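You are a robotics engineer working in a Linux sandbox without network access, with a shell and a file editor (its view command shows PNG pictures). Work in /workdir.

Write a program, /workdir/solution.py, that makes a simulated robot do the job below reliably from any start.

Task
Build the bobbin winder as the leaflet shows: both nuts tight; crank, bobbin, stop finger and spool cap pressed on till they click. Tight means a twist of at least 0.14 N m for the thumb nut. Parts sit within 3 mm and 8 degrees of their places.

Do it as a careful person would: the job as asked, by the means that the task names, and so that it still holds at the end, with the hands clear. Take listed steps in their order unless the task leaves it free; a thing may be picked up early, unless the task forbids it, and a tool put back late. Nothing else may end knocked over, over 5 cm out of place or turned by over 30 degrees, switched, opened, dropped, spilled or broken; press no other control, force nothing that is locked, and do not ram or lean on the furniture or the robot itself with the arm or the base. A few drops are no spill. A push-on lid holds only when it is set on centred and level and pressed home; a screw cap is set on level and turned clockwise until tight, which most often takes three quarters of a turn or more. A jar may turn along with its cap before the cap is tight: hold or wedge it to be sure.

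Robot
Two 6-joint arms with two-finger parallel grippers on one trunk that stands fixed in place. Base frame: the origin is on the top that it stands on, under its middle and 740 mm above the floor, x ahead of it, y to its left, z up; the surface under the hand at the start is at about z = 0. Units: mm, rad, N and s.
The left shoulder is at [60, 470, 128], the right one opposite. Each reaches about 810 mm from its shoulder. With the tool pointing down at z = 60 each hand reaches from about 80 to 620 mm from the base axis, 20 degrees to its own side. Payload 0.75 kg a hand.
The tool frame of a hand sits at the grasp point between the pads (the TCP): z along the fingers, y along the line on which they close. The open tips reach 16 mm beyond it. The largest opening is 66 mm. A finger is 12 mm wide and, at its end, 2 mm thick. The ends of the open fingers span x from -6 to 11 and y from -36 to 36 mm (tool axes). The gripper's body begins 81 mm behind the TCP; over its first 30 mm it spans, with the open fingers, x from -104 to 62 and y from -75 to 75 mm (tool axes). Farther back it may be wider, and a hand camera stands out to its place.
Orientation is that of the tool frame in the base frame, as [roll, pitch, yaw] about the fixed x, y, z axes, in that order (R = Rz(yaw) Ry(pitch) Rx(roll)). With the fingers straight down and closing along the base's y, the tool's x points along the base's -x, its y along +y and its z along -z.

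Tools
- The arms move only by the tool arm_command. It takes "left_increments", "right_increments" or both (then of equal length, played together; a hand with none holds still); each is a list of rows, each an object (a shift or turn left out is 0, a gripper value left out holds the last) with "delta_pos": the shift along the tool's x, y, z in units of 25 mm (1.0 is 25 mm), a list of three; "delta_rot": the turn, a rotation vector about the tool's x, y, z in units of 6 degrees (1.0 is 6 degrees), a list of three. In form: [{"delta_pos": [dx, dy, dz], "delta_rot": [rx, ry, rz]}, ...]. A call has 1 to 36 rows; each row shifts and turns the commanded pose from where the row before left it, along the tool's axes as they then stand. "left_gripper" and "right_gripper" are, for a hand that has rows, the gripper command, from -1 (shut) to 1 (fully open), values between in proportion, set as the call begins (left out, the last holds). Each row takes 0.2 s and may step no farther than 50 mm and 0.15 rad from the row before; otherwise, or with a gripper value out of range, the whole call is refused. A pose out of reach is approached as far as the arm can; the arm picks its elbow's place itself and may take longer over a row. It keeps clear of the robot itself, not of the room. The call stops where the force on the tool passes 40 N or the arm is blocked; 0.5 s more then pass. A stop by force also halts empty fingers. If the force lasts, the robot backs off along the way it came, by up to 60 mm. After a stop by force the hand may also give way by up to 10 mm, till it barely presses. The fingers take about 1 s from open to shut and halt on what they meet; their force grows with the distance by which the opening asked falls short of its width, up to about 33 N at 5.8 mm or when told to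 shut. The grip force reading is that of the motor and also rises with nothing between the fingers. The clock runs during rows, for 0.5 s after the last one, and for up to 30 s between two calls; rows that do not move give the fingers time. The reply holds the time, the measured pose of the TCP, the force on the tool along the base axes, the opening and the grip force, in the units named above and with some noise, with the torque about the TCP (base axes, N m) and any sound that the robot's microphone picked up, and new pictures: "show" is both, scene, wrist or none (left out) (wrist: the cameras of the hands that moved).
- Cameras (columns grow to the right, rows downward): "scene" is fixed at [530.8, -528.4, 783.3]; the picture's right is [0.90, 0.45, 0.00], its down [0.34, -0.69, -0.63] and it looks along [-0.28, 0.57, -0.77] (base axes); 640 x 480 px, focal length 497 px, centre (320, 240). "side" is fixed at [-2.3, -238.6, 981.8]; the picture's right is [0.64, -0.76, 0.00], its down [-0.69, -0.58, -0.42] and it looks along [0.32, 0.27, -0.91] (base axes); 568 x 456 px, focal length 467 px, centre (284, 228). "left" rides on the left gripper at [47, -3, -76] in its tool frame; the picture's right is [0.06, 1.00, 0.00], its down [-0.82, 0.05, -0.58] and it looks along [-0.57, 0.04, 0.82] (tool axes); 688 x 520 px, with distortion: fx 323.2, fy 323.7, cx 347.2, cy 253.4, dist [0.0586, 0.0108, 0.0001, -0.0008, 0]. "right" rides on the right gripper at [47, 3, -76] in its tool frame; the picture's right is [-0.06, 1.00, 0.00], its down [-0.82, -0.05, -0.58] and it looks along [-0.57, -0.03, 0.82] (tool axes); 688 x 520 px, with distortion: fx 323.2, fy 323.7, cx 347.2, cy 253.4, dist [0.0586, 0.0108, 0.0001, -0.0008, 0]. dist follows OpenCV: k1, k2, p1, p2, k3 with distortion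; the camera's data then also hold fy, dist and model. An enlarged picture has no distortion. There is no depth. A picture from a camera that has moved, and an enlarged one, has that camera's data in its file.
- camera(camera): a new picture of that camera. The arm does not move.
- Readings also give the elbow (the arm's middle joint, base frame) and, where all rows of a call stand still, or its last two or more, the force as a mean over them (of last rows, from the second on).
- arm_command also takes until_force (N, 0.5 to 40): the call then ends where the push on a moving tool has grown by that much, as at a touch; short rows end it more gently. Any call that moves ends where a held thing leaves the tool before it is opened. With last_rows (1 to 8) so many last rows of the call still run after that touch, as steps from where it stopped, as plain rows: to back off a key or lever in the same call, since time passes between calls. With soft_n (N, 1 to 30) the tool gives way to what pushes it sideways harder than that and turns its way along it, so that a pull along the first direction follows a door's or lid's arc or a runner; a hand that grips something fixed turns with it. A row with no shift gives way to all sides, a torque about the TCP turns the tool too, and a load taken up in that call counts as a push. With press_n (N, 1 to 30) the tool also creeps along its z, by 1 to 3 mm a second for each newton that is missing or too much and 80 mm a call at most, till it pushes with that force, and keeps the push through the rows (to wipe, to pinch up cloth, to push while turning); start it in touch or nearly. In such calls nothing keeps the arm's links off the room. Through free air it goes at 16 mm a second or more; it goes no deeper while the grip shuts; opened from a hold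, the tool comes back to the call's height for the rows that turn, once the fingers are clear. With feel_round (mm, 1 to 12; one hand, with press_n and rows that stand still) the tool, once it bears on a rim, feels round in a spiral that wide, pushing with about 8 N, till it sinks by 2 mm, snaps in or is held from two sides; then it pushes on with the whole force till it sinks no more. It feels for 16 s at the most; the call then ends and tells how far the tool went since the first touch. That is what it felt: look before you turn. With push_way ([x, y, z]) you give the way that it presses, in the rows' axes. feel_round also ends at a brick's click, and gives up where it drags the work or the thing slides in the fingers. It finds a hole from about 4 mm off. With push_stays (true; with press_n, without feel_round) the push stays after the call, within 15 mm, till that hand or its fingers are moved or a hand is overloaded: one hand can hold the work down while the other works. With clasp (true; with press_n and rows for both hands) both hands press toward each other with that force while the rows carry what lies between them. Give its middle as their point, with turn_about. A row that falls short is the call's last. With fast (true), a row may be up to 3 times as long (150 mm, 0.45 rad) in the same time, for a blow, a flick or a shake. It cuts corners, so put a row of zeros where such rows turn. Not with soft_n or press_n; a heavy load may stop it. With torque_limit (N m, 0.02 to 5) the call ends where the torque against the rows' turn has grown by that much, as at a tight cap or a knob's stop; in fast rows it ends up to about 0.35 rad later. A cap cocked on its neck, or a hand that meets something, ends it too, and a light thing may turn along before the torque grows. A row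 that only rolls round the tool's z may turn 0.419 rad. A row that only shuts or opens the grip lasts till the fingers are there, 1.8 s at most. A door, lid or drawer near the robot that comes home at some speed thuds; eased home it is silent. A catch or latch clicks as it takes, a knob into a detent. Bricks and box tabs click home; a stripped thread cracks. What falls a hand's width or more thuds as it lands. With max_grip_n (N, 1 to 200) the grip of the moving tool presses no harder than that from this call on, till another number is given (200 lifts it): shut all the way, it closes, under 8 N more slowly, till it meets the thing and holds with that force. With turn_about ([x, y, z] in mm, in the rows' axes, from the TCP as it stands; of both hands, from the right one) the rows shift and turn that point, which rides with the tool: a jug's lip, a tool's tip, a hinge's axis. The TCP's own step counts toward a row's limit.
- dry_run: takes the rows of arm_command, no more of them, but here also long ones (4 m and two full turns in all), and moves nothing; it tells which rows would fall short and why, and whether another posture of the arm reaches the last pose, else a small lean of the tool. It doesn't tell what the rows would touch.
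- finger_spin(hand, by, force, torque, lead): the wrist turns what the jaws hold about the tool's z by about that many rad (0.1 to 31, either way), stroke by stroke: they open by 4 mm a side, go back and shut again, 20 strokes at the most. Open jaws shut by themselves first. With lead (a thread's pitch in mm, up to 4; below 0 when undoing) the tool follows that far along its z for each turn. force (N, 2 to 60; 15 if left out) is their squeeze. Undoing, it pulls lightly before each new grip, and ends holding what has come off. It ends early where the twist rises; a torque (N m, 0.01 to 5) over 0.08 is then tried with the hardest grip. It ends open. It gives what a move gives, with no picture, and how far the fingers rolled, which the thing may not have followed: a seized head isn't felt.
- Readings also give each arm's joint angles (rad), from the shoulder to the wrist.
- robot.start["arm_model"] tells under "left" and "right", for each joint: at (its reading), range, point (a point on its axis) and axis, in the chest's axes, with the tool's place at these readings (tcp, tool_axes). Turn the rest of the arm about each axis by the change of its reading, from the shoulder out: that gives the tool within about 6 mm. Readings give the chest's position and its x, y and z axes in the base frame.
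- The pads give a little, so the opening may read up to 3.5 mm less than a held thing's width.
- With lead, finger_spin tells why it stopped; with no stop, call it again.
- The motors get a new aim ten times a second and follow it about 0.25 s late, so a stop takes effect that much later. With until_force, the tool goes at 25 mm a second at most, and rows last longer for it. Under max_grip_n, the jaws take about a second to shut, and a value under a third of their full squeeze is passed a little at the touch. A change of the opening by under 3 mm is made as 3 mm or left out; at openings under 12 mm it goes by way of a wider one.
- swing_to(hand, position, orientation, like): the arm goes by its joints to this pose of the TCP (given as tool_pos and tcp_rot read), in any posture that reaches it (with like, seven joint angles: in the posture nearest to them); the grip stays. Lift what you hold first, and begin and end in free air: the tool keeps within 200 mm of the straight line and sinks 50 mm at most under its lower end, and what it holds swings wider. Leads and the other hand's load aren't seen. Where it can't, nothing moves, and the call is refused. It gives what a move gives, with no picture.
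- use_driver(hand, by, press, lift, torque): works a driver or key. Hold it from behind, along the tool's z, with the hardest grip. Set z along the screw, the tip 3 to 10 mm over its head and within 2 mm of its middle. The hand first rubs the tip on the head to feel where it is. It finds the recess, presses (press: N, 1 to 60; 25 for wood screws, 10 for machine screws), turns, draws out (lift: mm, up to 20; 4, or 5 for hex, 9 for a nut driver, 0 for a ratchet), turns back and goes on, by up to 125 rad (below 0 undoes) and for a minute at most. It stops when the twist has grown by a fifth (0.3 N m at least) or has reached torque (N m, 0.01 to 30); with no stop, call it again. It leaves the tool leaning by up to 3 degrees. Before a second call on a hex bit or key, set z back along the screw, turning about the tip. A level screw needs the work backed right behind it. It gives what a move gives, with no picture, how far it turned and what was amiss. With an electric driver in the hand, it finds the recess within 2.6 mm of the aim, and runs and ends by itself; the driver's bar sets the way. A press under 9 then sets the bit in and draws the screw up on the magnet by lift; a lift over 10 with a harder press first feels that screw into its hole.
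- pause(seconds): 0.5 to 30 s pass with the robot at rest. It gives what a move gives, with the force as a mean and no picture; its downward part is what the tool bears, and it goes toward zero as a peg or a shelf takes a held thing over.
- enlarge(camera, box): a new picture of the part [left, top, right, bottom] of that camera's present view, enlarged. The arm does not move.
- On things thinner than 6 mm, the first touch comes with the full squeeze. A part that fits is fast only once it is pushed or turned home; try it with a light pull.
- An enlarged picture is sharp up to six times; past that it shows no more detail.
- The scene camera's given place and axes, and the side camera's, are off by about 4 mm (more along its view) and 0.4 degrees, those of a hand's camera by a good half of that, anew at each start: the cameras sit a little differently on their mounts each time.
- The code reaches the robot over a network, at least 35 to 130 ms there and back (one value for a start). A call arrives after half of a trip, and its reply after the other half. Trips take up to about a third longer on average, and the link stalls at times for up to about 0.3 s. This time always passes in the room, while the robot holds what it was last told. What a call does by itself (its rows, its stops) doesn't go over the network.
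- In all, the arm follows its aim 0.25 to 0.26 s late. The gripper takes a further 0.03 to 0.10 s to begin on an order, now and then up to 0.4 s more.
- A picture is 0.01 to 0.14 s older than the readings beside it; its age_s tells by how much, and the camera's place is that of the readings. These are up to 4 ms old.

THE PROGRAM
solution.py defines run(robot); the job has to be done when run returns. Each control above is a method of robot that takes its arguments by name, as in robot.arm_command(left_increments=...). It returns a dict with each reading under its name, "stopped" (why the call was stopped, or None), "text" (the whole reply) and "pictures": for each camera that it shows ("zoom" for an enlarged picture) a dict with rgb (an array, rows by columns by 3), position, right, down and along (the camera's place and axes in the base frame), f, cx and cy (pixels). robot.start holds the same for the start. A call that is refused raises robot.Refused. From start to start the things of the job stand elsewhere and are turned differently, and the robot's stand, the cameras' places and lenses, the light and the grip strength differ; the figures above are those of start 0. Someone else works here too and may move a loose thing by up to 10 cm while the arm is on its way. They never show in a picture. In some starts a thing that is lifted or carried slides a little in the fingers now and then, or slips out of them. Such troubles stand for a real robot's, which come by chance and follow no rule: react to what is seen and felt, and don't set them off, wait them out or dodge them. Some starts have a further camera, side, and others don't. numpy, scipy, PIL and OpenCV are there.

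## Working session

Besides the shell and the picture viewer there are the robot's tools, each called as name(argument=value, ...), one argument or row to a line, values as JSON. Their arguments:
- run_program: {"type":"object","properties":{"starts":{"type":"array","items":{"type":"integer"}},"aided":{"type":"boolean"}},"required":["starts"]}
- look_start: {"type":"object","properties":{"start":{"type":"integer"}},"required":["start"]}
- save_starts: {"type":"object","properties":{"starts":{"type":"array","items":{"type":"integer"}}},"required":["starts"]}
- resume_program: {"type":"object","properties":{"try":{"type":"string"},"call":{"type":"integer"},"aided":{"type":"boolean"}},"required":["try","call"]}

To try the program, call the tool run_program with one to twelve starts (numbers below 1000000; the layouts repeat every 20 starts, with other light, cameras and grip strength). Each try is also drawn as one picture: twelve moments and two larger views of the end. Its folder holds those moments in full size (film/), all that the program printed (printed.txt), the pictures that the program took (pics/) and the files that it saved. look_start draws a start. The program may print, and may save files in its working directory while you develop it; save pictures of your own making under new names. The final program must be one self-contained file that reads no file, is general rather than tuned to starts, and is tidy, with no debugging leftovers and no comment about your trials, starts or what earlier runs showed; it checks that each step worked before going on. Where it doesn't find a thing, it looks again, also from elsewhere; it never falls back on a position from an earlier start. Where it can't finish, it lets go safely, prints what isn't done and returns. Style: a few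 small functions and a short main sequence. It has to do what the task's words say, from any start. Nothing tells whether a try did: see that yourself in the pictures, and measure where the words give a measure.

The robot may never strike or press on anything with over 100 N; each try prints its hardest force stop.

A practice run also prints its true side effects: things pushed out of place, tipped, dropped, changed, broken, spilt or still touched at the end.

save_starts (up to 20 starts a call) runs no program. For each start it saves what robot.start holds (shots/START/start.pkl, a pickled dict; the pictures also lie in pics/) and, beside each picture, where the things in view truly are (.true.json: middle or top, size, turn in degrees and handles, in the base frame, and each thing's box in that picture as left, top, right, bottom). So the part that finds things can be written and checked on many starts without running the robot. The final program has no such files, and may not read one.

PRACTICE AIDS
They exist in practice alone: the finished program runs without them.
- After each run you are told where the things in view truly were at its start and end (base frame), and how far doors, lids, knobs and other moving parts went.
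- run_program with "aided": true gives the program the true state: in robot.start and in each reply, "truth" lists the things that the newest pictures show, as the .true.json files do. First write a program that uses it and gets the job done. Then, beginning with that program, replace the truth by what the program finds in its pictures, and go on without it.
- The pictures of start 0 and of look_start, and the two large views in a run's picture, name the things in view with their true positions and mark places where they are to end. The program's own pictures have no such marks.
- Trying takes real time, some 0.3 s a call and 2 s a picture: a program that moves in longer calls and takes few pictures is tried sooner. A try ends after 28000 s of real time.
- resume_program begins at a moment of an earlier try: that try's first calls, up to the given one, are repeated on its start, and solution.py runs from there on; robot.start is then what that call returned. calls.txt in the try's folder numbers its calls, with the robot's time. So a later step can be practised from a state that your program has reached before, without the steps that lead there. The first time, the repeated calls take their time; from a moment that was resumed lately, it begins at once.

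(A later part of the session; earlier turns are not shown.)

```bash
cd /workdir && cat src/50_arm.py src/55_bench.py
```

```text
# ------------------------------------------------------------------ the arms

JOINTS = [0, 1, 3, 4, 5, 6]
STIFFNESS = np.array([43, 265, 227, 10, 37, 10])  # of the joints, in proportion
DOWN = np.diag([-1.0, 1.0, -1.0])
TIP = np.array([2.7, 0.0, 16.2])
# A finger's corners with the hand shut: near and far at the tip, far and near at the root, and
# outside at the tip.
FINGER = np.array([(7.4, 0, 16.3), (-2, -0.1, 16.1), (-18.3, 4.6, -29), (15.6, 19.1, -21.9),
                   (7.9, 3.1, 15.1)])


class Trouble(Exception):
    """A step did not work, and may be tried again."""


class Failure(Exception):
    """The job cannot be finished."""


def hand_at(tip, yaw, lean=0.0, roll=0.0):
    """The hand's pose with its fingertips at a point. At yaw 0 its camera looks along x; a
    positive lean points the fingers back, a positive roll to the left."""
    turn = Rotation.from_euler("ZXY", (yaw, roll, lean)).as_matrix()
    return pose(tip, turn @ DOWN) @ pose(-TIP)


def fingers(width):
    return [(FINGER + (0, width / 2, 0)) * (1, side, 1) for side in (1, -1)]


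def row(T, step):
    """The row of a command that nudges the hand on from T."""
    shift, turn = step.reshape(2, 3) @ T[:3, :3]
    return {"delta_pos": (shift / 25).tolist(), "delta_rot": (turn / np.radians(6)).tolist()}


class Arm:
    """One arm. q holds its true joint angles, aim the angles that the robot was last told, and
    root the step from where the robot reckons the arm to stand to where it does."""

    def __init__(self, robot, side):
        start, model = robot.start, robot.start["arm_model"][side]
        chest = pose(start["chest position"], np.transpose(start["chest axes"]))
        self.robot, self.side, self.sign = robot, side, 1 if side == "left" else -1
        self.zero, self.limits = np.array(model["at"])[JOINTS], np.array(model["range"])[JOINTS]
        self.points = apply(chest, model["point"])[JOINTS]
        self.axes = unit(np.array(model["axis"])[JOINTS] @ chest[:3, :3].T)
        tool_axes = Rotation.from_matrix(np.transpose(model["tool_axes"])).as_matrix()
        self.tool = chest @ pose(model["tcp"], tool_axes)
        self.shoulder, self.spin = self.points[1], np.sign(self.axes[5] @ self.tool[:3, 2])
        self.offsets, self.trim, self.read = np.zeros(6), np.zeros((2, 6)), self.zero
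        self.root, self.clicked, self.adrift = np.eye(4), False, False
        self.note(start)
        self.aim = self.read
        view = View(start["pictures"][side])
        self.given_mount = inv(self.hand) @ view.T
        self.mount = self.find_mount(view)

    def chain(self, q):
        """The hand's pose at these angles, and its step for each joint's turn."""
        T, points, axes = self.root, [], []
        for point, axis, angle in zip(self.points, self.axes, q - self.zero):
            points.append(apply(T, point))
            axes.append(T[:3, :3] @ axis)
            turn = cv2.Rodrigues(axis * angle)[0]
            T = T @ pose(point - turn @ point, turn)
        T = T @ self.tool
        return T, np.c_[np.cross(axes, T[:3, 3] - points), axes].T

    def solve(self, T, q):
        """The angles near q that bring the hand to T, or as near as they can."""
        lever = np.array([1, 1, 1, 200, 200, 200])
        for _ in range(25):
            now, slope = self.chain(q)
            miss, slope = gap(T, now) * lever, slope * lever[:, None]
            if np.abs(miss).max() < 0.01:
                break
            step = np.linalg.solve(slope.T @ slope + 4 * np.eye(6), slope.T @ miss)
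            q = q + step * min(1, 0.4 / np.abs(step).max())
        return q

    def posture(self, T):
        """The elbow-up angles for a pose, or None where it is out of easy reach."""
        was, out = self.tool[:2, 3] - self.shoulder[:2], apply(T, (0, 0, -200))[:2] - self.shoulder[:2]
        swing = wrap(np.arctan2(out[1], out[0]) - np.arctan2(was[1], was[0])) * self.axes[0, 2]
        q = np.array([wrap(self.zero[0] + swing), 0.2, 1.3, 0, 1.6, 0])
        q[5] = wrap(yaw_of(T) - yaw_of(self.chain(q)[0])) * self.axes[5, 2]
        q = self.solve(T, q)
        q[5] = wrap(q[5])
        free = np.minimum(q - self.limits[:, 0], self.limits[:, 1] - q).min() > 0.1
        easy = q[1] > -0.6 and q[2] > 0.3 and q[4] > 0.3 and abs(q[3]) < 1.5
        return q if free and easy and norm(gap(T, self.chain(q)[0])) < 0.1 else None

    @property
    def q(self):
        return self.read + self.offsets

    @property
    def hand(self):
        return self.chain(self.q)[0]

    @property
    def tips(self):
        return apply(self.hand, TIP)

    @property
    def parked(self):
        return self.hand[1, 3] * self.sign > 350 and self.hand[2, 3] > 150

    def note(self, reply):
        """Takes in the readings of a reply."""
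        self.reply, self.width = reply, reply[f"{self.side}_width"]
        self.force = np.array(reply[f"{self.side}_ft_force"])
        self.twist = reply[f"{self.side}_ft_torque"][2]
        self.clicked |= any(sound in reply.get("text", "") for sound in ("snap", "click"))
        turn = Rotation.from_euler("xyz", reply[f"{self.side}_tcp_rot"]).as_matrix()
        self.read = self.solve(self.root @ pose(reply[f"{self.side}_tool_pos"], turn),
                               np.array(reply[f"{self.side}_joint angles"])[JOINTS])
        if "out of reach" in reply.get("text", ""):
            self.aim, self.adrift = self.read - self.lag(self.q, 0), True
            log('   SHORT', self.robot.n, [l for l in reply['text'].split('\n') if 'out of reach' in l])  #dev
        if reply.get("stopped"):
            self.aim = self.read

    def sync(self):
        """Tells the robot afresh, in free air, where the hand is to be."""
        aim = self.read - self.lag(self.q, 0)
        T = inv(self.root) @ self.chain(aim)[0]
        self.note(self.robot.swing_to(
            hand=self.side, position=T[:3, 3].tolist(), like=np.insert(aim, 2, 0).tolist(),
            orientation=Rotation.from_matrix(T[:3, :3]).as_euler("xyz").tolist()))
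        self.aim, self.adrift = aim, False

    def lag(self, q, way):
        """How far friction and weight keep each joint from its aim as it moves up or down."""
        reach = norm(apply(self.chain(q)[0], (0, 0, -100))[:2] - self.shoulder[:2])
        rising, falling = self.trim + 1e-3 * np.array([[-3, 2, -2, -3.5, -3, -3.5],
                                                       [3, 0.08 * reach, 12, 3.5, 4, 3.5]])
        return (rising + falling) / 2 + way * (rising - falling) / 2

    def follow(self, path, free=True, **options):
        """Drives the joints along a path, each led by its lag. Long free moves teach the lag."""
        aims, last, way, run = [], self.q, np.zeros(6), np.zeros(6)
        for q in path:
            step = np.where(np.abs(q - last) > 1e-3, q - last, 0)
            run = np.where(step * way < 0, 0, run) + np.abs(step)
            way, last = np.where(step, np.sign(step), way), last + step
            for to in [q] if aims else [self.q, q]:
                aims.append(np.where(way, to - self.offsets - self.lag(to, way), self.aim))
        self.send(aims, **options)
        if free and self.adrift:
            self.sync()
        elif free:
            miss = np.clip(self.q - path[-1], -0.01, 0.01) * (run > 0.015)
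            self.trim += miss * (0.25 + 0.15 * np.array([way, -way]))

    def rest(self, **options):
        """Eases the shoulder and the elbow, so that the hand stays where it is."""
        eased = self.read - self.lag(self.q, 0)
        self.send([np.r_[self.aim[0], eased[1:3], self.aim[3:]]], **options)

    def hover(self, T, point, height, tolerance):
        """Comes to rest at a height from which the shoulder alone brings a point of the hand to
        its place at T. The joints stick and slip, so each is run up anew till it stops right."""
        q = self.solve(T, self.q)
        arc = np.eye(6)[1] / self.chain(q)[1][2, 1]
        self.follow([q + arc * (height + above) for above in (8, 8, 5, 2, 0)])
        self.rest()
        runs, tried = np.array([0.011, 0, 0, 0, 0.024, 0.014]), np.zeros(6, bool)
        for _ in range(12):
            hand, slope = self.chain(self.q)
            slope[:3] += np.cross(slope[3:].T, hand[:3, :3] @ point).T
            slope = slope[[0, 1, 2, 5]] * [[1], [1], [1], [50]] * [1, 1, 0, 0, 1, 1]
            miss = np.r_[apply(T, point) - apply(hand, point), 50 * gap(T, hand)[5]]
            step = np.linalg.solve(slope.T @ slope + np.diag([400, 400, 1, 1, 900, 100]), slope.T @ miss)
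            step *= min(1, 0.03 / max(np.abs(step).max(), 1e-9))
            off = (norm(slope * step, axis=0) > tolerance) & (runs > 0)
            VERBOSE and log('      hover z %.1f' % (hand[2, 3] - T[2, 3]), (norm(slope, axis=0) * step)[[0, 4, 5]])  #dev
            if not off.any():
                return
            aim = np.where(tried, self.aim + 0.6 * step, self.read + step - self.lag(self.q, 1))
            aim, tried = np.where(off, aim, self.aim), tried | off
            self.send([aim - share * runs * off for share in (1, 1, 0.5, 0.2, 0)])

    def sink(self, z, slack=0.8, firmest=5):
        """Lowers the hand by the shoulder alone to a height, and tells whether it got there.
        Where something holds it up, its aim goes at most firmest mm beyond it."""
        arc = np.eye(6)[1] / self.chain(self.q)[1][2, 1]
        beyond = 0
        while self.hand[2, 3] > z + slack and beyond < firmest:
            was = self.hand[2, 3]
            step = min(was - z + beyond, firmest + 3 - 1.5 * min(beyond, 2))
            start = np.where(arc, self.read - self.lag(self.q, 1), self.aim)
            self.send([start - arc * step * share for share in (0.2, 0.5, 0.8, 1, 1)])
            beyond = max(step - (was - self.hand[2, 3]), beyond + 0.5 * (was - self.hand[2, 3] < 0.5))
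            VERBOSE and log('      sink left %.1f beyond %.1f' % (self.hand[2, 3] - z, beyond), self.force)  #dev
        return self.hand[2, 3] <= z + slack

    def press(self, force):
        """Pushes straight down, ever harder, till it hears a click or pushes with that force."""
        slope = self.chain(self.q)[1]
        rise = slope[2] + np.cross(slope[3:].T, self.tips - self.hand[:3, 3])[:, 2]
        way = rise / STIFFNESS / (rise @ (rise / STIFFNESS))
        for _ in range(10):
            step = np.clip((force - self.force[2]) / 3.5, 1.5, 9)
            self.send([self.aim - way * step * share for share in (0.3, 0.6, 1, 1, 1)], may_stop=True)
            log('      press z %.1f' % apply(self.hand, TIP)[2], self.force, (self.read - self.aim) * 1e3, self.width)  #dev
            if self.clicked or self.reply["stopped"] or self.force[2] > force:
                return

    def send(self, aims, may_stop=False, **options):
        """Sends the aims as rows, in as many calls as they need."""
        rows, last = [], self.chain(self.aim)[0]
        for T in (self.chain(aim)[0] for aim in aims):
            step = gap(T, last)
            count = int(max(norm(step[:3]) / 48, norm(step[3:]) / 0.145)) + 1
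            for _ in range(count):
                rows.append(row(last, step / count))
                last = nudged(last, step / count)
        self.aim = aims[-1]
        for first in range(0, len(rows), 36):
            self.note(self.robot.arm_command(
                **{f"{self.side}_increments": rows[first:first + 36]}, **options))
            if self.reply["stopped"] and not may_stop:
                raise Trouble(self.reply["stopped"])

    def admits(self, T):
        """Whether the robot lets the hand come to T, and a little nearer to its own shoulder."""
        inward = (self.shoulder - T[:3, 3]) * (1, 1, 0)
        if norm(inward) > 260:
            return True
        q = self.solve(pose(6 * unit(inward)) @ T, self.posture(T)) - self.offsets
        poses = [self.chain(self.aim + share * (q - self.aim))[0] for share in np.linspace(0, 1, 5)]
        rows = [row(a, gap(b, a)) for a, b in zip(poses, poses[1:])]
        return "body" not in self.robot.dry_run(**{f"{self.side}_increments": rows})["text"]

    def line(self, q, T, pace=30):
        """Angles that take the hand from q straight to T."""
        start, end = self.chain(q)[0], self.posture(T)
        if end is None:
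            raise Trouble("out of reach")
        count = int(max(norm(T[:3, 3] - start[:3, 3]) / pace, np.abs(end - q).max() / 0.12)) + 1
        path = [q]
        for share in np.arange(1, count + 1) / count:
            turn = self.chain(q + share * (end - q))[0][:3, :3]
            path.append(self.solve(pose(start[:3, 3] + share * (T - start)[:3, 3], turn), path[-1]))
        return path[1:]

    def go(self, *poses, pace=30, **options):
        path = [self.q]
        for T in poses:
            path += self.line(path[-1], T, pace)
        self.follow(path[1:], **options)

    def rise(self, height, pace=6):
        """Lifts the hand straight up, as far as the arm allows."""
        path = [self.q]
        for share in np.linspace(0, 1, int(abs(height) / pace) + 2)[1:]:
            q = self.solve(lifted(self.hand, share * height), path[-1])
            path.append(q if q[1] > -0.9 and q[2] > 0.15 else path[-1])
        self.follow(path[1:], free=False)

    def grip(self, width, force=200):
        self.send([self.aim], max_grip_n=force, **{f"{self.side}_gripper": width / 33 - 1})

    @property
    def wrist(self):
        """How far the wrist is turned clockwise, as the hand sees it."""
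        return self.spin * self.q[5]

    def roll(self, angle, pace=0.4, **options):
        """Turns the wrist alone, and tells whether it was stopped."""
        count = int(abs(angle) / pace) + 1
        rows = [{"delta_rot": [0, 0, angle / count / np.radians(6)]}] * count
        self.aim = self.aim + np.eye(6)[5] * self.spin * angle
        self.note(self.robot.arm_command(**{f"{self.side}_increments": rows}, **options))
        return bool(self.reply["stopped"])

    def find_mount(self, view):
        """The camera's true pose in the hand, from where it sees the fingers."""
        view.T = self.given_mount
        rows = np.vstack([segment(corners[a], corners[b], 1.5)[1:-1]
                          for corners in fingers(self.width) for a, b in ((0, 1), (1, 2), (4, 3))])
        fit = fit_edges([view], lambda _, T: moved(T, rows), np.eye(4), leeway(4, 0.2),
                        (4, 3, 2, 1, 0.5, 0.3), view.eye)
        return inv(fit.T) @ view.T

    def view(self, picture):
        """A picture of this hand's camera, blind where the fingers are."""
        view, blind = View(picture), np.zeros(picture["rgb"].shape[:2], np.uint8)
        self.read = self.solve(self.root @ view.T @ inv(self.given_mount), self.read)
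        view.T = self.mount
        for (near, far, far_root, root, outer), side in zip(fingers(self.width), (60, -60)):
            corners = [far, near, outer, root, root + (1, side, 0), far_root + (0, side, -25),
                       1.45 * far_root - 0.45 * far]
            rim = np.linspace(corners, np.roll(corners, -1, 0), 6, axis=1).reshape(-1, 3)
            cv2.fillPoly(blind, [view.pixels(rim).round().astype(np.int32)], 1)
        view.blind = cv2.dilate(blind, np.ones((int(view.f[0] / 130) * 2 + 3,) * 2)) > 0
        view.T = self.hand @ self.mount
        return view

    def look(self):
        self.rest(show="wrist")
        return self.view(self.reply["pictures"][self.side])

    def zoom(self, view, points):
        """An enlarged picture of the part of a wide view that holds these points."""
        pixels = np.clip(view.pixels(points), 0, view.size)
        low, high = pixels.min(0), pixels.max(0)
        size = view.size * np.clip(((high - low + 24) / view.size).max(), 1 / 6, 0.9)
        corner = np.clip((low + high - size) / 2, 0, view.size - size)
        box = np.r_[corner, corner + size].astype(int).tolist()
        return self.view(self.robot.enlarge(camera=self.side, box=box)["pictures"]["zoom"])

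    def viewpoint(self, target, distance, *turn):
        """The pose from which the camera has a point in the clear upper part of its picture."""
        T = hand_at((0, 0, 0), *turn)
        return pose(target - apply(T @ self.mount, distance * unit(np.array([0, -0.45, 1])))) @ T

# ------------------------------------------------------------------ keeping clear of things

FIXTURES = [Solid([(51, 0), (51, 48), (47, 48), (47, 65), (34, 65), (34, 85)]), block(0, 0, 28, 28, 0, 105),
            *(Solid([(28, 0), (28, z + 20)], 24 - 0.3 * z) for z in range(100, 520, 20)),
            *(Solid([(108, 0), (108, 22), (72, 22), (72, 90), (45, 90), (45, 500)], 60, y)
              for y in (470, -470))]
LEAFLET = [block(89 + z / 4, 0, 89 - z / 4, 212, 0, z + 14) for z in range(0, 266, 14)]
# Layers of the gripper's body: back, front, half width, place along the tool, points across.
BODY = [(42, 68, 14, -64, 4), (-28, 40, 75, -78, 12), (-28, 40, 75, -108, 3), (-110, -28, 26, -95, 10),
        (-110, 38, 26, -138, 3), (-38, 38, 38, -180, 2), (-38, 38, 38, -230, 2)]
CELL, GRID_FROM, GRID_SIZE = 2, np.array([-300, -800]), (600, 800)


def hand_cloud(width):
    """Points on the fingers and on the underside of the gripper's body."""
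    z = np.r_[16:-22:-3, -22:-81:-8]
    far, near, inner, outer = (np.interp(-z, (-16, 22, 48), ends) for ends in
                               ((-2, -16, -30), (8, 16, 33), (0, 4, 5), (3, 19, 26)))
    finger = np.vstack([np.c_[x, y + width / 2, z] for x in np.linspace(far, near, 4) for y in (inner, outer)])
    body = [(x, y, z) for back, front, half, z, count in BODY
            for x in np.linspace(back, front, count) for y in np.linspace(-half, half, 2 * count)]
    return np.vstack([finger, finger * (1, -1, 1), body])


class Relief:
    """How high things stand on the table, each widened by a margin, which may be negative."""

    def __init__(self, things, margin):
        patches = []
        for shape, T in things:
            for solid in shape:
                for span in zip(solid.profile, solid.profile[1:]):
                    points = apply(T, cloud([solid._replace(profile=span)], 4 + 30 * (solid.hx > 30)))
                    cells = ((points[:, 1::-1] - GRID_FROM[::-1]) / CELL).round().astype(np.int32)
                    patches.append((points[:, 2].max(), cv2.convexHull(cells)))
        grid = np.zeros(GRID_SIZE, np.float32)
        for top, hull in sorted(patches, key=lambda patch: patch[0]):
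            cv2.fillConvexPoly(grid, hull, float(top))
        disc = cv2.getStructuringElement(cv2.MORPH_ELLIPSE, (2 * int(abs(margin) / CELL) + 1,) * 2)
        self.grid = (cv2.erode if margin < 0 else cv2.dilate)(grid, disc)

    def depth(self, points):
        """How far the points would have to rise to be clear."""
        cells = np.clip(((points[:, :2] - GRID_FROM) / CELL).round(), 0, np.subtract(GRID_SIZE, 1))
        return (self.grid[tuple(cells.astype(int).T)] - points[:, 2]).max()


def within_reach(arm, T):
    """T, shifted toward or away from the shoulder where the arm could not get there."""
    wrist = apply(T, (0, 0, -200)) - arm.shoulder
    out = norm(wrist[:2])
    limits = min(0.95 * wrist[2], 260), np.sqrt(max(598 ** 2 - wrist[2] ** 2, 0))
    return pose(np.r_[wrist[:2] * (np.clip(out, *limits) / out - 1), 0]) @ T


def route(arm, stops, relief, points, headroom):
    """Poses along straight lines through the stops, raised over what stands in the way."""
    path = [arm.q]
    for T in stops:
        path += arm.line(path[-1], T, 12)
    poses = [arm.chain(q)[0] for q in path]
    level = np.array([T[2, 3] for T in poses])
    need = level + [max(relief.depth(apply(T, points)) + headroom, 0) for T in poses]
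    need = np.where(need > level, need, 0)
    need = np.maximum(level, np.maximum(need, np.maximum(np.r_[need[1:], 0], np.r_[0, need[:-1]])))
    need = np.minimum(np.maximum.accumulate(need), np.maximum.accumulate(need[::-1])[::-1])
    return path, [pose((0, 0, rise)) @ T for T, rise in zip(poses, need - level)], need.max()


def best_route(arm, T, things, points):
    """The lowest route to T, straight or by the middle of the arm's side, with all the margin it can have."""
    vias = [pose((250, 230 * arm.sign, 76), turn[:3, :3]) for turn in (arm.hand, T)]
    vias = [via for via in vias if arm.posture(via) is not None]
    for margin in (12, 6, 0):
        relief = Relief(things, margin)
        ways = [route(arm, [T], relief, points, 14)]
        if ways[0][2] > max(T[2, 3], arm.hand[2, 3], 190) + 10:
            ways += [route(arm, [via, T], relief, points, 14) for via in vias]
        seeds, poses, top = min(ways, key=lambda way: way[2])
        if top < max(T[2, 3] + 50, arm.hand[2, 3] + 50, 300):
            return seeds, poses
    raise Trouble("no way there")


def travel(arm, T, things, load=np.zeros((0, 3)), **options):
    """Takes the hand to T, over or round the things. load holds points in the hand's frame."""
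    seeds, poses = best_route(arm, T, things, np.vstack([hand_cloud(arm.width), load]))
    poses = [arm.hand] + [within_reach(arm, raised) for raised in poses] + [T]
    seeds = [seeds[0]] + seeds + [seeds[-1]]
    steps = [gap(b, a) for a, b in zip(poses, poses[1:])]
    clock = np.r_[0, np.cumsum([max(norm(s[:3]) / 25, norm(s[3:]) / 0.12, 1e-6) for s in steps])]
    path = []
    for tick in np.linspace(0, clock[-1], int(clock[-1]) + 2)[1:]:
        k = min(np.searchsorted(clock, tick), len(steps)) - 1
        share = (tick - clock[k]) / (clock[k + 1] - clock[k])
        path.append(arm.solve(nudged(poses[k], share * steps[k]), seeds[k]))
    arm.follow(path, **options)
```

```bash
cd /workdir && ls runs/047_start91/*.jpg | tail -12; ls runs/047_start97/*.jpg | tail -16; cat dev/pics.py; cat runs/047_start91/calls.txt | sed -n '140,172p' | cut -c1-160
```

```text
runs/047_start91/0097_seen.jpg
runs/047_start91/0110_held.jpg
runs/047_start91/0111_base.jpg
runs/047_start91/0126_base.jpg
runs/047_start91/0127_insp.jpg
runs/047_start91/0135_seen.jpg
runs/047_start91/0156_seen.jpg
runs/047_start91/0169_seen.jpg
runs/047_start97/0861_held.jpg
runs/047_start97/0862_base.jpg
runs/047_start97/0876_base.jpg
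runs/047_start97/0877_insp.jpg
runs/047_start97/0897_base.jpg
runs/047_start97/0898_insp.jpg
runs/047_start97/0910_base.jpg
runs/047_start97/0911_insp.jpg
runs/047_start97/0926_base.jpg
runs/047_start97/0927_insp.jpg
runs/047_start97/0940_base.jpg
runs/047_start97/0941_insp.jpg
runs/047_start97/0963_base.jpg
runs/047_start97/0964_insp.jpg
runs/047_start97/0976_base.jpg
runs/047_start97/0977_insp.jpg
"""pics.py run cols width from to kinds: sheet of a run's overlays"""
exec(open('dev/lib.py').read())
tiles=[];lab=[]
for spec in sys.argv[3:]:
    s,a,b,*kinds=spec.split(':'); d=sorted(_g.glob(f'runs/*_start{s}'))[-1] if '_' not in s else 'runs/'+s
    for f in sorted(_g.glob(d+'/*.jpg')):
        n,k=os.path.basename(f)[:-4].split('_')
        if int(a)<=int(n)<=int(b) and (not kinds or k in kinds): tiles.append(cv2.imread(f)); lab.append(f'{s} {n} {k}')
sheet(tiles,int(sys.argv[1]),int(sys.argv[2]),labels=lab)
140 271.0 s arm_command
141 272.2 s arm_command
142 273.9 s arm_command
143 276.4 s arm_command
144 277.2 s arm_command
145 279.2 s arm_command
146 281.4 s arm_command
147 282.4 s swing_to
148 283.6 s arm_command
149 286.1 s arm_command
150 286.9 s arm_command
151 287.9 s enlarge
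152 290.9 s swing_to
153 292.0 s arm_command
154 294.1 s arm_command
155 294.9 s arm_command
156 295.0 s enlarge
157 296.0 s arm_command
158 296.7 s arm_command
159 298.9 s arm_command
160 300.2 s swing_to
161 301.5 s arm_command
162 303.9 s arm_command
163 304.6 s arm_command
164 305.6 s enlarge
165 308.4 s swing_to
166 309.5 s arm_command
167 312.1 s arm_command
168 312.8 s arm_command
169 312.9 s enlarge
170 313.8 s arm_command
171 314.6 s arm_command
172 316.7 s arm_command
```

```bash
cd /workdir && cat src/30_view.py src/20_shapes.py
```

```text
# ------------------------------------------------------------------ pictures


class View:
    """A picture with its camera. Its pose T may be replaced by a better estimate."""

    def __init__(self, picture):
        rgb = picture["rgb"].astype(np.float32)
        self.rgb = rgb * np.float32(150 / max(np.percentile(rgb[::4, ::4], 90), 1))
        axes = np.stack([picture[k] for k in ("right", "down", "along")], 1)
        self.T = pose(picture["position"], Rotation.from_matrix(axes).as_matrix())
        self.f = np.array([picture["f"], picture.get("fy", picture["f"])])
        self.centre = np.array([picture["cx"], picture["cy"]]) - 0.5
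        self.dist = np.array(picture.get("dist", np.zeros(5)), float)
        self.size = np.array(rgb.shape[1::-1])
        self.blind, self.grains = np.zeros(rgb.shape[:2], bool), {}

    @property
    def eye(self):
        return self.T[:3, 3]

    def pixels(self, points):
        local = apply(inv(self.T), points)
        u = np.clip(local[..., :2] / np.maximum(local[..., 2:], 1e-3), -3, 3)
        r2 = (u * u).sum(-1, keepdims=True)
        k1, k2, p1, p2 = self.dist[:4]
        skew = r2 * (p2, p1) + 2 * u * (u @ (p2, p1))[..., None]
        return self.centre + self.f * (u * (1 + k1 * r2 + k2 * r2 * r2) + skew)

    def rays(self, pixels):
        u = (np.asarray(pixels, float).reshape(-1, 1, 2) - self.centre) / self.f
        u = cv2.undistortPoints(u, np.eye(3), self.dist).reshape(-1, 2)
        return np.c_[u, np.ones(len(u))] @ self.T[:3, :3].T

    def on_level(self, pixels, z):
        rays = self.rays(pixels)
        return self.eye + rays * (z - self.eye[2]) / np.minimum(rays[:, 2:], -1e-3)

    def sees(self, points, margin=3):
        pixels = self.pixels(points)
        inside = ((pixels > margin) & (pixels < self.size - 1 - margin)).all(-1)
        col, row = np.moveaxis(np.clip(pixels, 0, self.size - 1).round().astype(int), -1, 0)
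        return inside & ~self.blind[row, col]

    def sample(self, image, pixels):
        pixels = np.asarray(pixels, np.float32)
        return cv2.remap(image, pixels[..., 0], pixels[..., 1], cv2.INTER_LINEAR,
                         borderMode=cv2.BORDER_REPLICATE)

    def edges(self, shape, T, spacing, others=()):
        """The edges of a shape at pose T that this picture shows, past the other shapes."""
        rows = moved(T, contour(shape, apply(inv(T), self.eye), spacing))
        rows = rows[self.sees(rows[:, :3])]
        for other, at in others:
            rows = rows[~covered(other, apply(inv(at), self.eye), apply(inv(at), rows[:, :3]))]
        return rows

    def across(self, rows):
        """The pixels of edge points, and the edge's normal at each."""
        pixels = self.pixels(rows[:, :3])
        along = unit(self.pixels(rows[:, :3] + 0.1 * rows[:, 3:]) - pixels)
        return pixels, along[:, ::-1] * (1, -1)

    def steps(self, pixels, normals, reach, blur):
        """Colour steps along each normal: their distances in pixels and their weights."""
        offsets = np.arange(-reach - 3 * blur, reach + 3 * blur, 0.5 * blur)
        lines = pixels[:, None] + offsets[:, None] * normals[:, None]
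        aside = blur * normals[:, None, ::-1] * (1, -1)
        colours = sum(self.sample(self.rgb, lines + k * aside) for k in (-1, 0, 1)) / 3
        slope = 2 * norm(gaussian_filter1d(colours, 1.6, axis=1, order=1), axis=2)
        a, b, c = slope[:, :-2], slope[:, 1:-1], slope[:, 2:]
        peak = (b > a) & (b >= c) & (b > 2)
        exact = offsets[1:-1] + peak * 0.25 * blur * (a - c) / np.minimum(a - 2 * b + c, -1e-6)
        return exact, peak * b * b / (b * b + 36) * np.sqrt(b / (slope.max(1)[:, None] + 1e-6))

    def grain(self, shrink):
        """The way that edges run in the shrunk picture, as cosine and sine of the doubled angle."""
        if shrink not in self.grains:
            rgb = cv2.resize(self.rgb, None, fx=1 / shrink, fy=1 / shrink, interpolation=cv2.INTER_AREA)
            rgb = cv2.GaussianBlur(rgb, (0, 0), 0.7)
            gx, gy = cv2.Sobel(rgb, -1, 1, 0) / 8, cv2.Sobel(rgb, -1, 0, 1) / 8
            xx, xy, yy = (gx * gx).sum(2), (gx * gy).sum(2), (gy * gy).sum(2)
            self.grains[shrink] = np.dstack([xx - yy, 2 * xy]) / (xx + yy + 16)[..., None]
        return self.grains[shrink]

    def search(self, rows, shifts, step):
        """How well the edges match for each of the shifts, which lie a step apart."""
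        pixels, normals = self.across(rows)
        slope = np.stack([self.pixels(rows[:, :3] + e) - pixels for e in np.eye(3)])
        shrink = max(int(step * norm(slope[:2], axis=2).mean() / 1.5), 1)
        found = self.sample(self.grain(shrink), (pixels + np.tensordot(shifts, slope, 1) + 0.5) / shrink - 0.5)
        ways = np.c_[normals[:, 0] ** 2 - normals[:, 1] ** 2, 2 * normals[:, 0] * normals[:, 1]]
        return (found * ways).sum(2).mean(1)


Fit = namedtuple("Fit", "T share count spread")
EVIDENCE = 60  # the most independent edge points that one picture counts for


def leeway(shift, turn=0.0):
    """The steps that a fit may take, in mm and degrees along and about the axes."""
    return np.diag(np.r_[np.broadcast_to(shift, 3), np.radians(np.broadcast_to(turn, 3))])


def fit_edges(views, edges, T, free, scales=(2, 1, 0.5, 0.25), pivot=None):
    """Moves pose T till edges(view, T) lie on colour steps. The columns of free are the likely
    steps about the pivot, and scales the search widths in mm. Gives the pose, the share and
    count of edge points that found a step, and the covariance of the step."""
    pivot = T[:3, 3] if pivot is None else pivot
    start, total, found = T, np.zeros(free.shape[1]), np.zeros(0)
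    weight = np.eye(len(total))
    for scale in scales:
        terms = []
        for view in views:
            rows = edges(view, T)
            if len(rows) < 4:
                continue
            pixels, normals = view.across(rows)
            pull = np.stack([((view.pixels(rows[:, :3] + 0.01 * e) - pixels) * normals).sum(1)
                             for e in np.eye(3)], 1) / 0.01
            slope = np.c_[pull, np.cross(rows[:, :3] - pivot, pull)] @ free
            width = max(scale * np.median(norm(pull, axis=1)), 0.7)
            offsets, strength = view.steps(pixels, normals, 3 * width, max(1, width / 4))
            terms.append((slope / width, offsets / width, strength, min(1, EVIDENCE / len(rows))))
        if not terms:
            break
        step = np.zeros(len(total))
        for _ in range(8):
            weight, drive, found = np.eye(len(total)), -total, []
            for slope, offsets, strength, worth in terms:
                match = strength * np.exp(-0.5 * (offsets - (slope @ step)[:, None]) ** 2)
                match /= match.sum(1, keepdims=True) + 0.1
                found.append(match.sum(1))
                weight = weight + worth * slope.T @ (slope * found[-1][:, None])
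                drive = drive + worth * slope.T @ (match * offsets).sum(1)
            step = np.linalg.solve(weight, drive)
        total, found = total + step, np.concatenate(found)
        T = nudged(start, free @ total, pivot)
    share = found.mean() if len(found) else 0.0
    return Fit(T, share, found.sum(), free @ np.linalg.solve(weight, free.T))


def best_match(views, edges, guesses, reach, step=0.8, axes=np.eye(3)[:2]):
    """The guess and its shift along two axes with which the edges match best, and that match."""
    span = np.arange(-reach, reach + step / 2, step)
    shifts = np.stack(np.meshgrid(span, span), -1).reshape(-1, 2) @ axes
    best = guesses[0], 0.0
    for T in guesses:
        seen = [(view, edges(view, T)) for view in views]
        scores = sum(len(rows) * view.search(rows[::len(rows) // 250 + 1], shifts, step)
                     for view, rows in seen if len(rows)) / (sum(len(rows) for _, rows in seen) + 8)
        if np.max(scores) > best[1]:
            best = pose(shifts[scores.argmax()]) @ T, scores.max()
    return best
# ------------------------------------------------------------------ shapes

# A solid is a profile of (radius, height) swept round an upright axis, or round a rectangle
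# of half sides hx, hy, in a frame of its own if it has one. A shape is a list of solids.
Solid = namedtuple("Solid", "profile x y hx hy frame", defaults=(0, 0, 0, 0, None))
CORNERS = [(1, 1), (-1, 1), (-1, -1), (1, -1)]


def block(x, y, hx, hy, foot, top):
    return Solid([(0, foot), (0, top)], x, y, hx, hy)


def ring(solid, radius, spacing):
    """Points round a solid at a radius of its profile, and their outward normals."""
    points, normals = [], []
    for k, corner in enumerate(CORNERS):
        a, b = (np.multiply(c, (solid.hx, solid.hy)) for c in (corner, CORNERS[(k + 1) % 4]))
        bend, run = int(np.ceil(radius * np.pi / 2 / spacing)), int(norm(b - a) / spacing)
        angles = np.r_[k + (np.arange(bend) + 0.5) / max(bend, 1), np.full(run, k + 1)] * np.pi / 2
        along = np.r_[np.zeros(bend), (np.arange(run) + 0.5) / max(run, 1)]
        normals.append(np.c_[np.cos(angles), np.sin(angles)])
        points.append(a + np.outer(along, b - a) + radius * normals[-1])
    return np.vstack(points) + (solid.x, solid.y), np.vstack(normals)


def inward(solid, points):
    return points if solid.frame is None else apply(inv(solid.frame), points)


def rims(solid, eye, spacing, outline_only):
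    """The level edges of a solid that face the eye, as rows of point and tangent."""
    profile = np.array(solid.profile, float)
    faces = unit(np.diff(profile, axis=0)[:, ::-1] * (1, -1))
    faces = np.vstack([(0, -1), faces, (0, 1) if faces[-1, 0] else (-1, 0)])
    for (radius, z), below, above in zip(profile, faces, faces[1:]):
        xy, out = ring(solid, radius, spacing)
        points = np.c_[xy, np.full(len(xy), z)]
        sight = np.c_[((eye[:2] - xy) * out).sum(1), eye[2] - points[:, 2]]
        a, b = sight @ below > 0, sight @ above > 0
        convex = below[0] * above[1] > below[1] * above[0]
        seen = a ^ b if outline_only or below @ above > 0.77 else a | b if convex else a & b
        yield np.c_[points, -out[:, 1], out[:, 0], np.zeros(len(xy))][seen]


def flanks(solid, eye, spacing):
    """The rising edges of a solid as the eye sees them, as rows of point and tangent."""
    centre = np.array([solid.x, solid.y], float)
    to_eye = eye[:2] - centre
    for (r0, z0), (r1, z1) in zip(solid.profile, solid.profile[1:]):
        if z1 - z0 < 2:
            continue
        lines = []
        if solid.hx == 0:
            grazing = (r0 + (eye[2] - z0) * (r1 - r0) / (z1 - z0)) / max(norm(to_eye), 1e-6)
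            if abs(grazing) < 1:
                angles = np.arctan2(to_eye[1], to_eye[0]) + np.arccos(grazing) * np.array([1, -1])
                lines = [(r0 * out, r1 * out) for out in np.c_[np.cos(angles), np.sin(angles)]]
        elif r0 == 0:
            half = np.array([solid.hx, solid.hy])
            lines = [(half * c, half * c) for c in CORNERS if (to_eye * c > half).any()]
        for foot, top in lines:
            yield segment(np.r_[centre + foot, z0], np.r_[centre + top, z1], spacing)


def segment(a, b, spacing):
    count = max(int(norm(b - a) / spacing), 1)
    points = a + np.outer((np.arange(count) + 0.5) / count, b - a)
    return np.c_[points, np.tile(unit(b - a), (count, 1))]


def covered(shape, eye, points):
    """Which points the shape hides from the eye, all in the shape's frame."""
    hidden = np.zeros(len(points), bool)
    for solid in shape:
        start = inward(solid, points)
        start, sight = start - (solid.x, solid.y, 0), unit(inward(solid, eye) - start) + 1e-9
        for (r0, z0), (r1, z1) in zip(solid.profile, solid.profile[1:]):
            if z1 - z0 < 1:
                continue
            r = min(r0, r1) - 0.15
            spans = [(np.array([[z0 + 0.1], [z1 - 0.1]]) - start[:, 2]) / sight[:, 2]]
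            if solid.hx:
                spans += [(np.array([[-h - r], [h + r]]) - start[:, i]) / sight[:, i]
                          for i, h in enumerate((solid.hx, solid.hy))]
            else:
                a, b = (sight[:, :2] ** 2).sum(1), (start[:, :2] * sight[:, :2]).sum(1)
                root = np.sqrt(np.maximum(b * b - a * ((start[:, :2] ** 2).sum(1) - r * r), 0))
                spans.append(np.array([-b - root, -b + root]) / a)
            spans = np.sort(spans, axis=1)
            hidden |= spans[:, 1].min(0) > np.maximum(spans[:, 0].max(0), 0.2)
    return hidden


def contour(shape, eye, spacing):
    """The visible edges of a shape. A broad slab gives its outline alone and hides nothing."""
    slabs = [solid.hx > 30 and solid.hy > 30 for solid in shape]
    rows = []
    for solid, slab in zip(shape, slabs):
        own = inward(solid, eye)
        edges = [*rims(solid, own, spacing * (1 + slab), slab), *flanks(solid, own, spacing)]
        rows += edges if solid.frame is None else [moved(solid.frame, edge) for edge in edges]
    rows = np.vstack(rows)
    return rows[~covered([solid for solid, slab in zip(shape, slabs) if not slab], eye, rows[:, :3])]


def moved(T, rows):
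    return np.c_[apply(T, rows[:, :3]), rows[:, 3:] @ T[:3, :3].T]


def shifted(shape, x, z):
    step = pose((x, 0, z))
    return [solid._replace(frame=step if solid.frame is None else step @ solid.frame) for solid in shape]


def around(points, margin):
    return np.vstack([points + (margin * x, margin * y, 0) for x, y in CORNERS])


def cloud(shape, spacing=8):
    """Points on the rims of a shape."""
    found = []
    for solid in shape:
        for radius, z in solid.profile:
            points = np.insert(ring(solid, max(radius, 0.1), spacing)[0], 2, z, axis=1)
            found.append(points if solid.frame is None else apply(solid.frame, points))
    return np.vstack(found)
```

```bash
cd /workdir && python3 -W ignore dev/pics.py 4 450 91:130:170 97:850:980:insp,held,seen; ls -t *.png /tmp/*.png 2>/dev/null | head -3; grep -n "def sheet" -A12 dev/lib.py
```

```text
/tmp/m.png
/tmp/a.png
/tmp/010_start10.png
36:def sheet(tiles,cols,w=172,out='/tmp/m.png',labels=None):
37-    h=w*520//688; tiles=[cv2.resize(t,(w,h),interpolation=cv2.INTER_AREA) for t in tiles]
38-    for t,l in zip(tiles,labels or []): cv2.putText(t,str(l),(2,11),0,.38,(255,0,255),1)
39-    while len(tiles)%cols: tiles.append(tiles[0]*0)
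40-    cv2.imwrite(out,np.vstack([np.hstack(tiles[i:i+cols]) for i in range(0,len(tiles),cols)]))
41-VERBOSE=0
```

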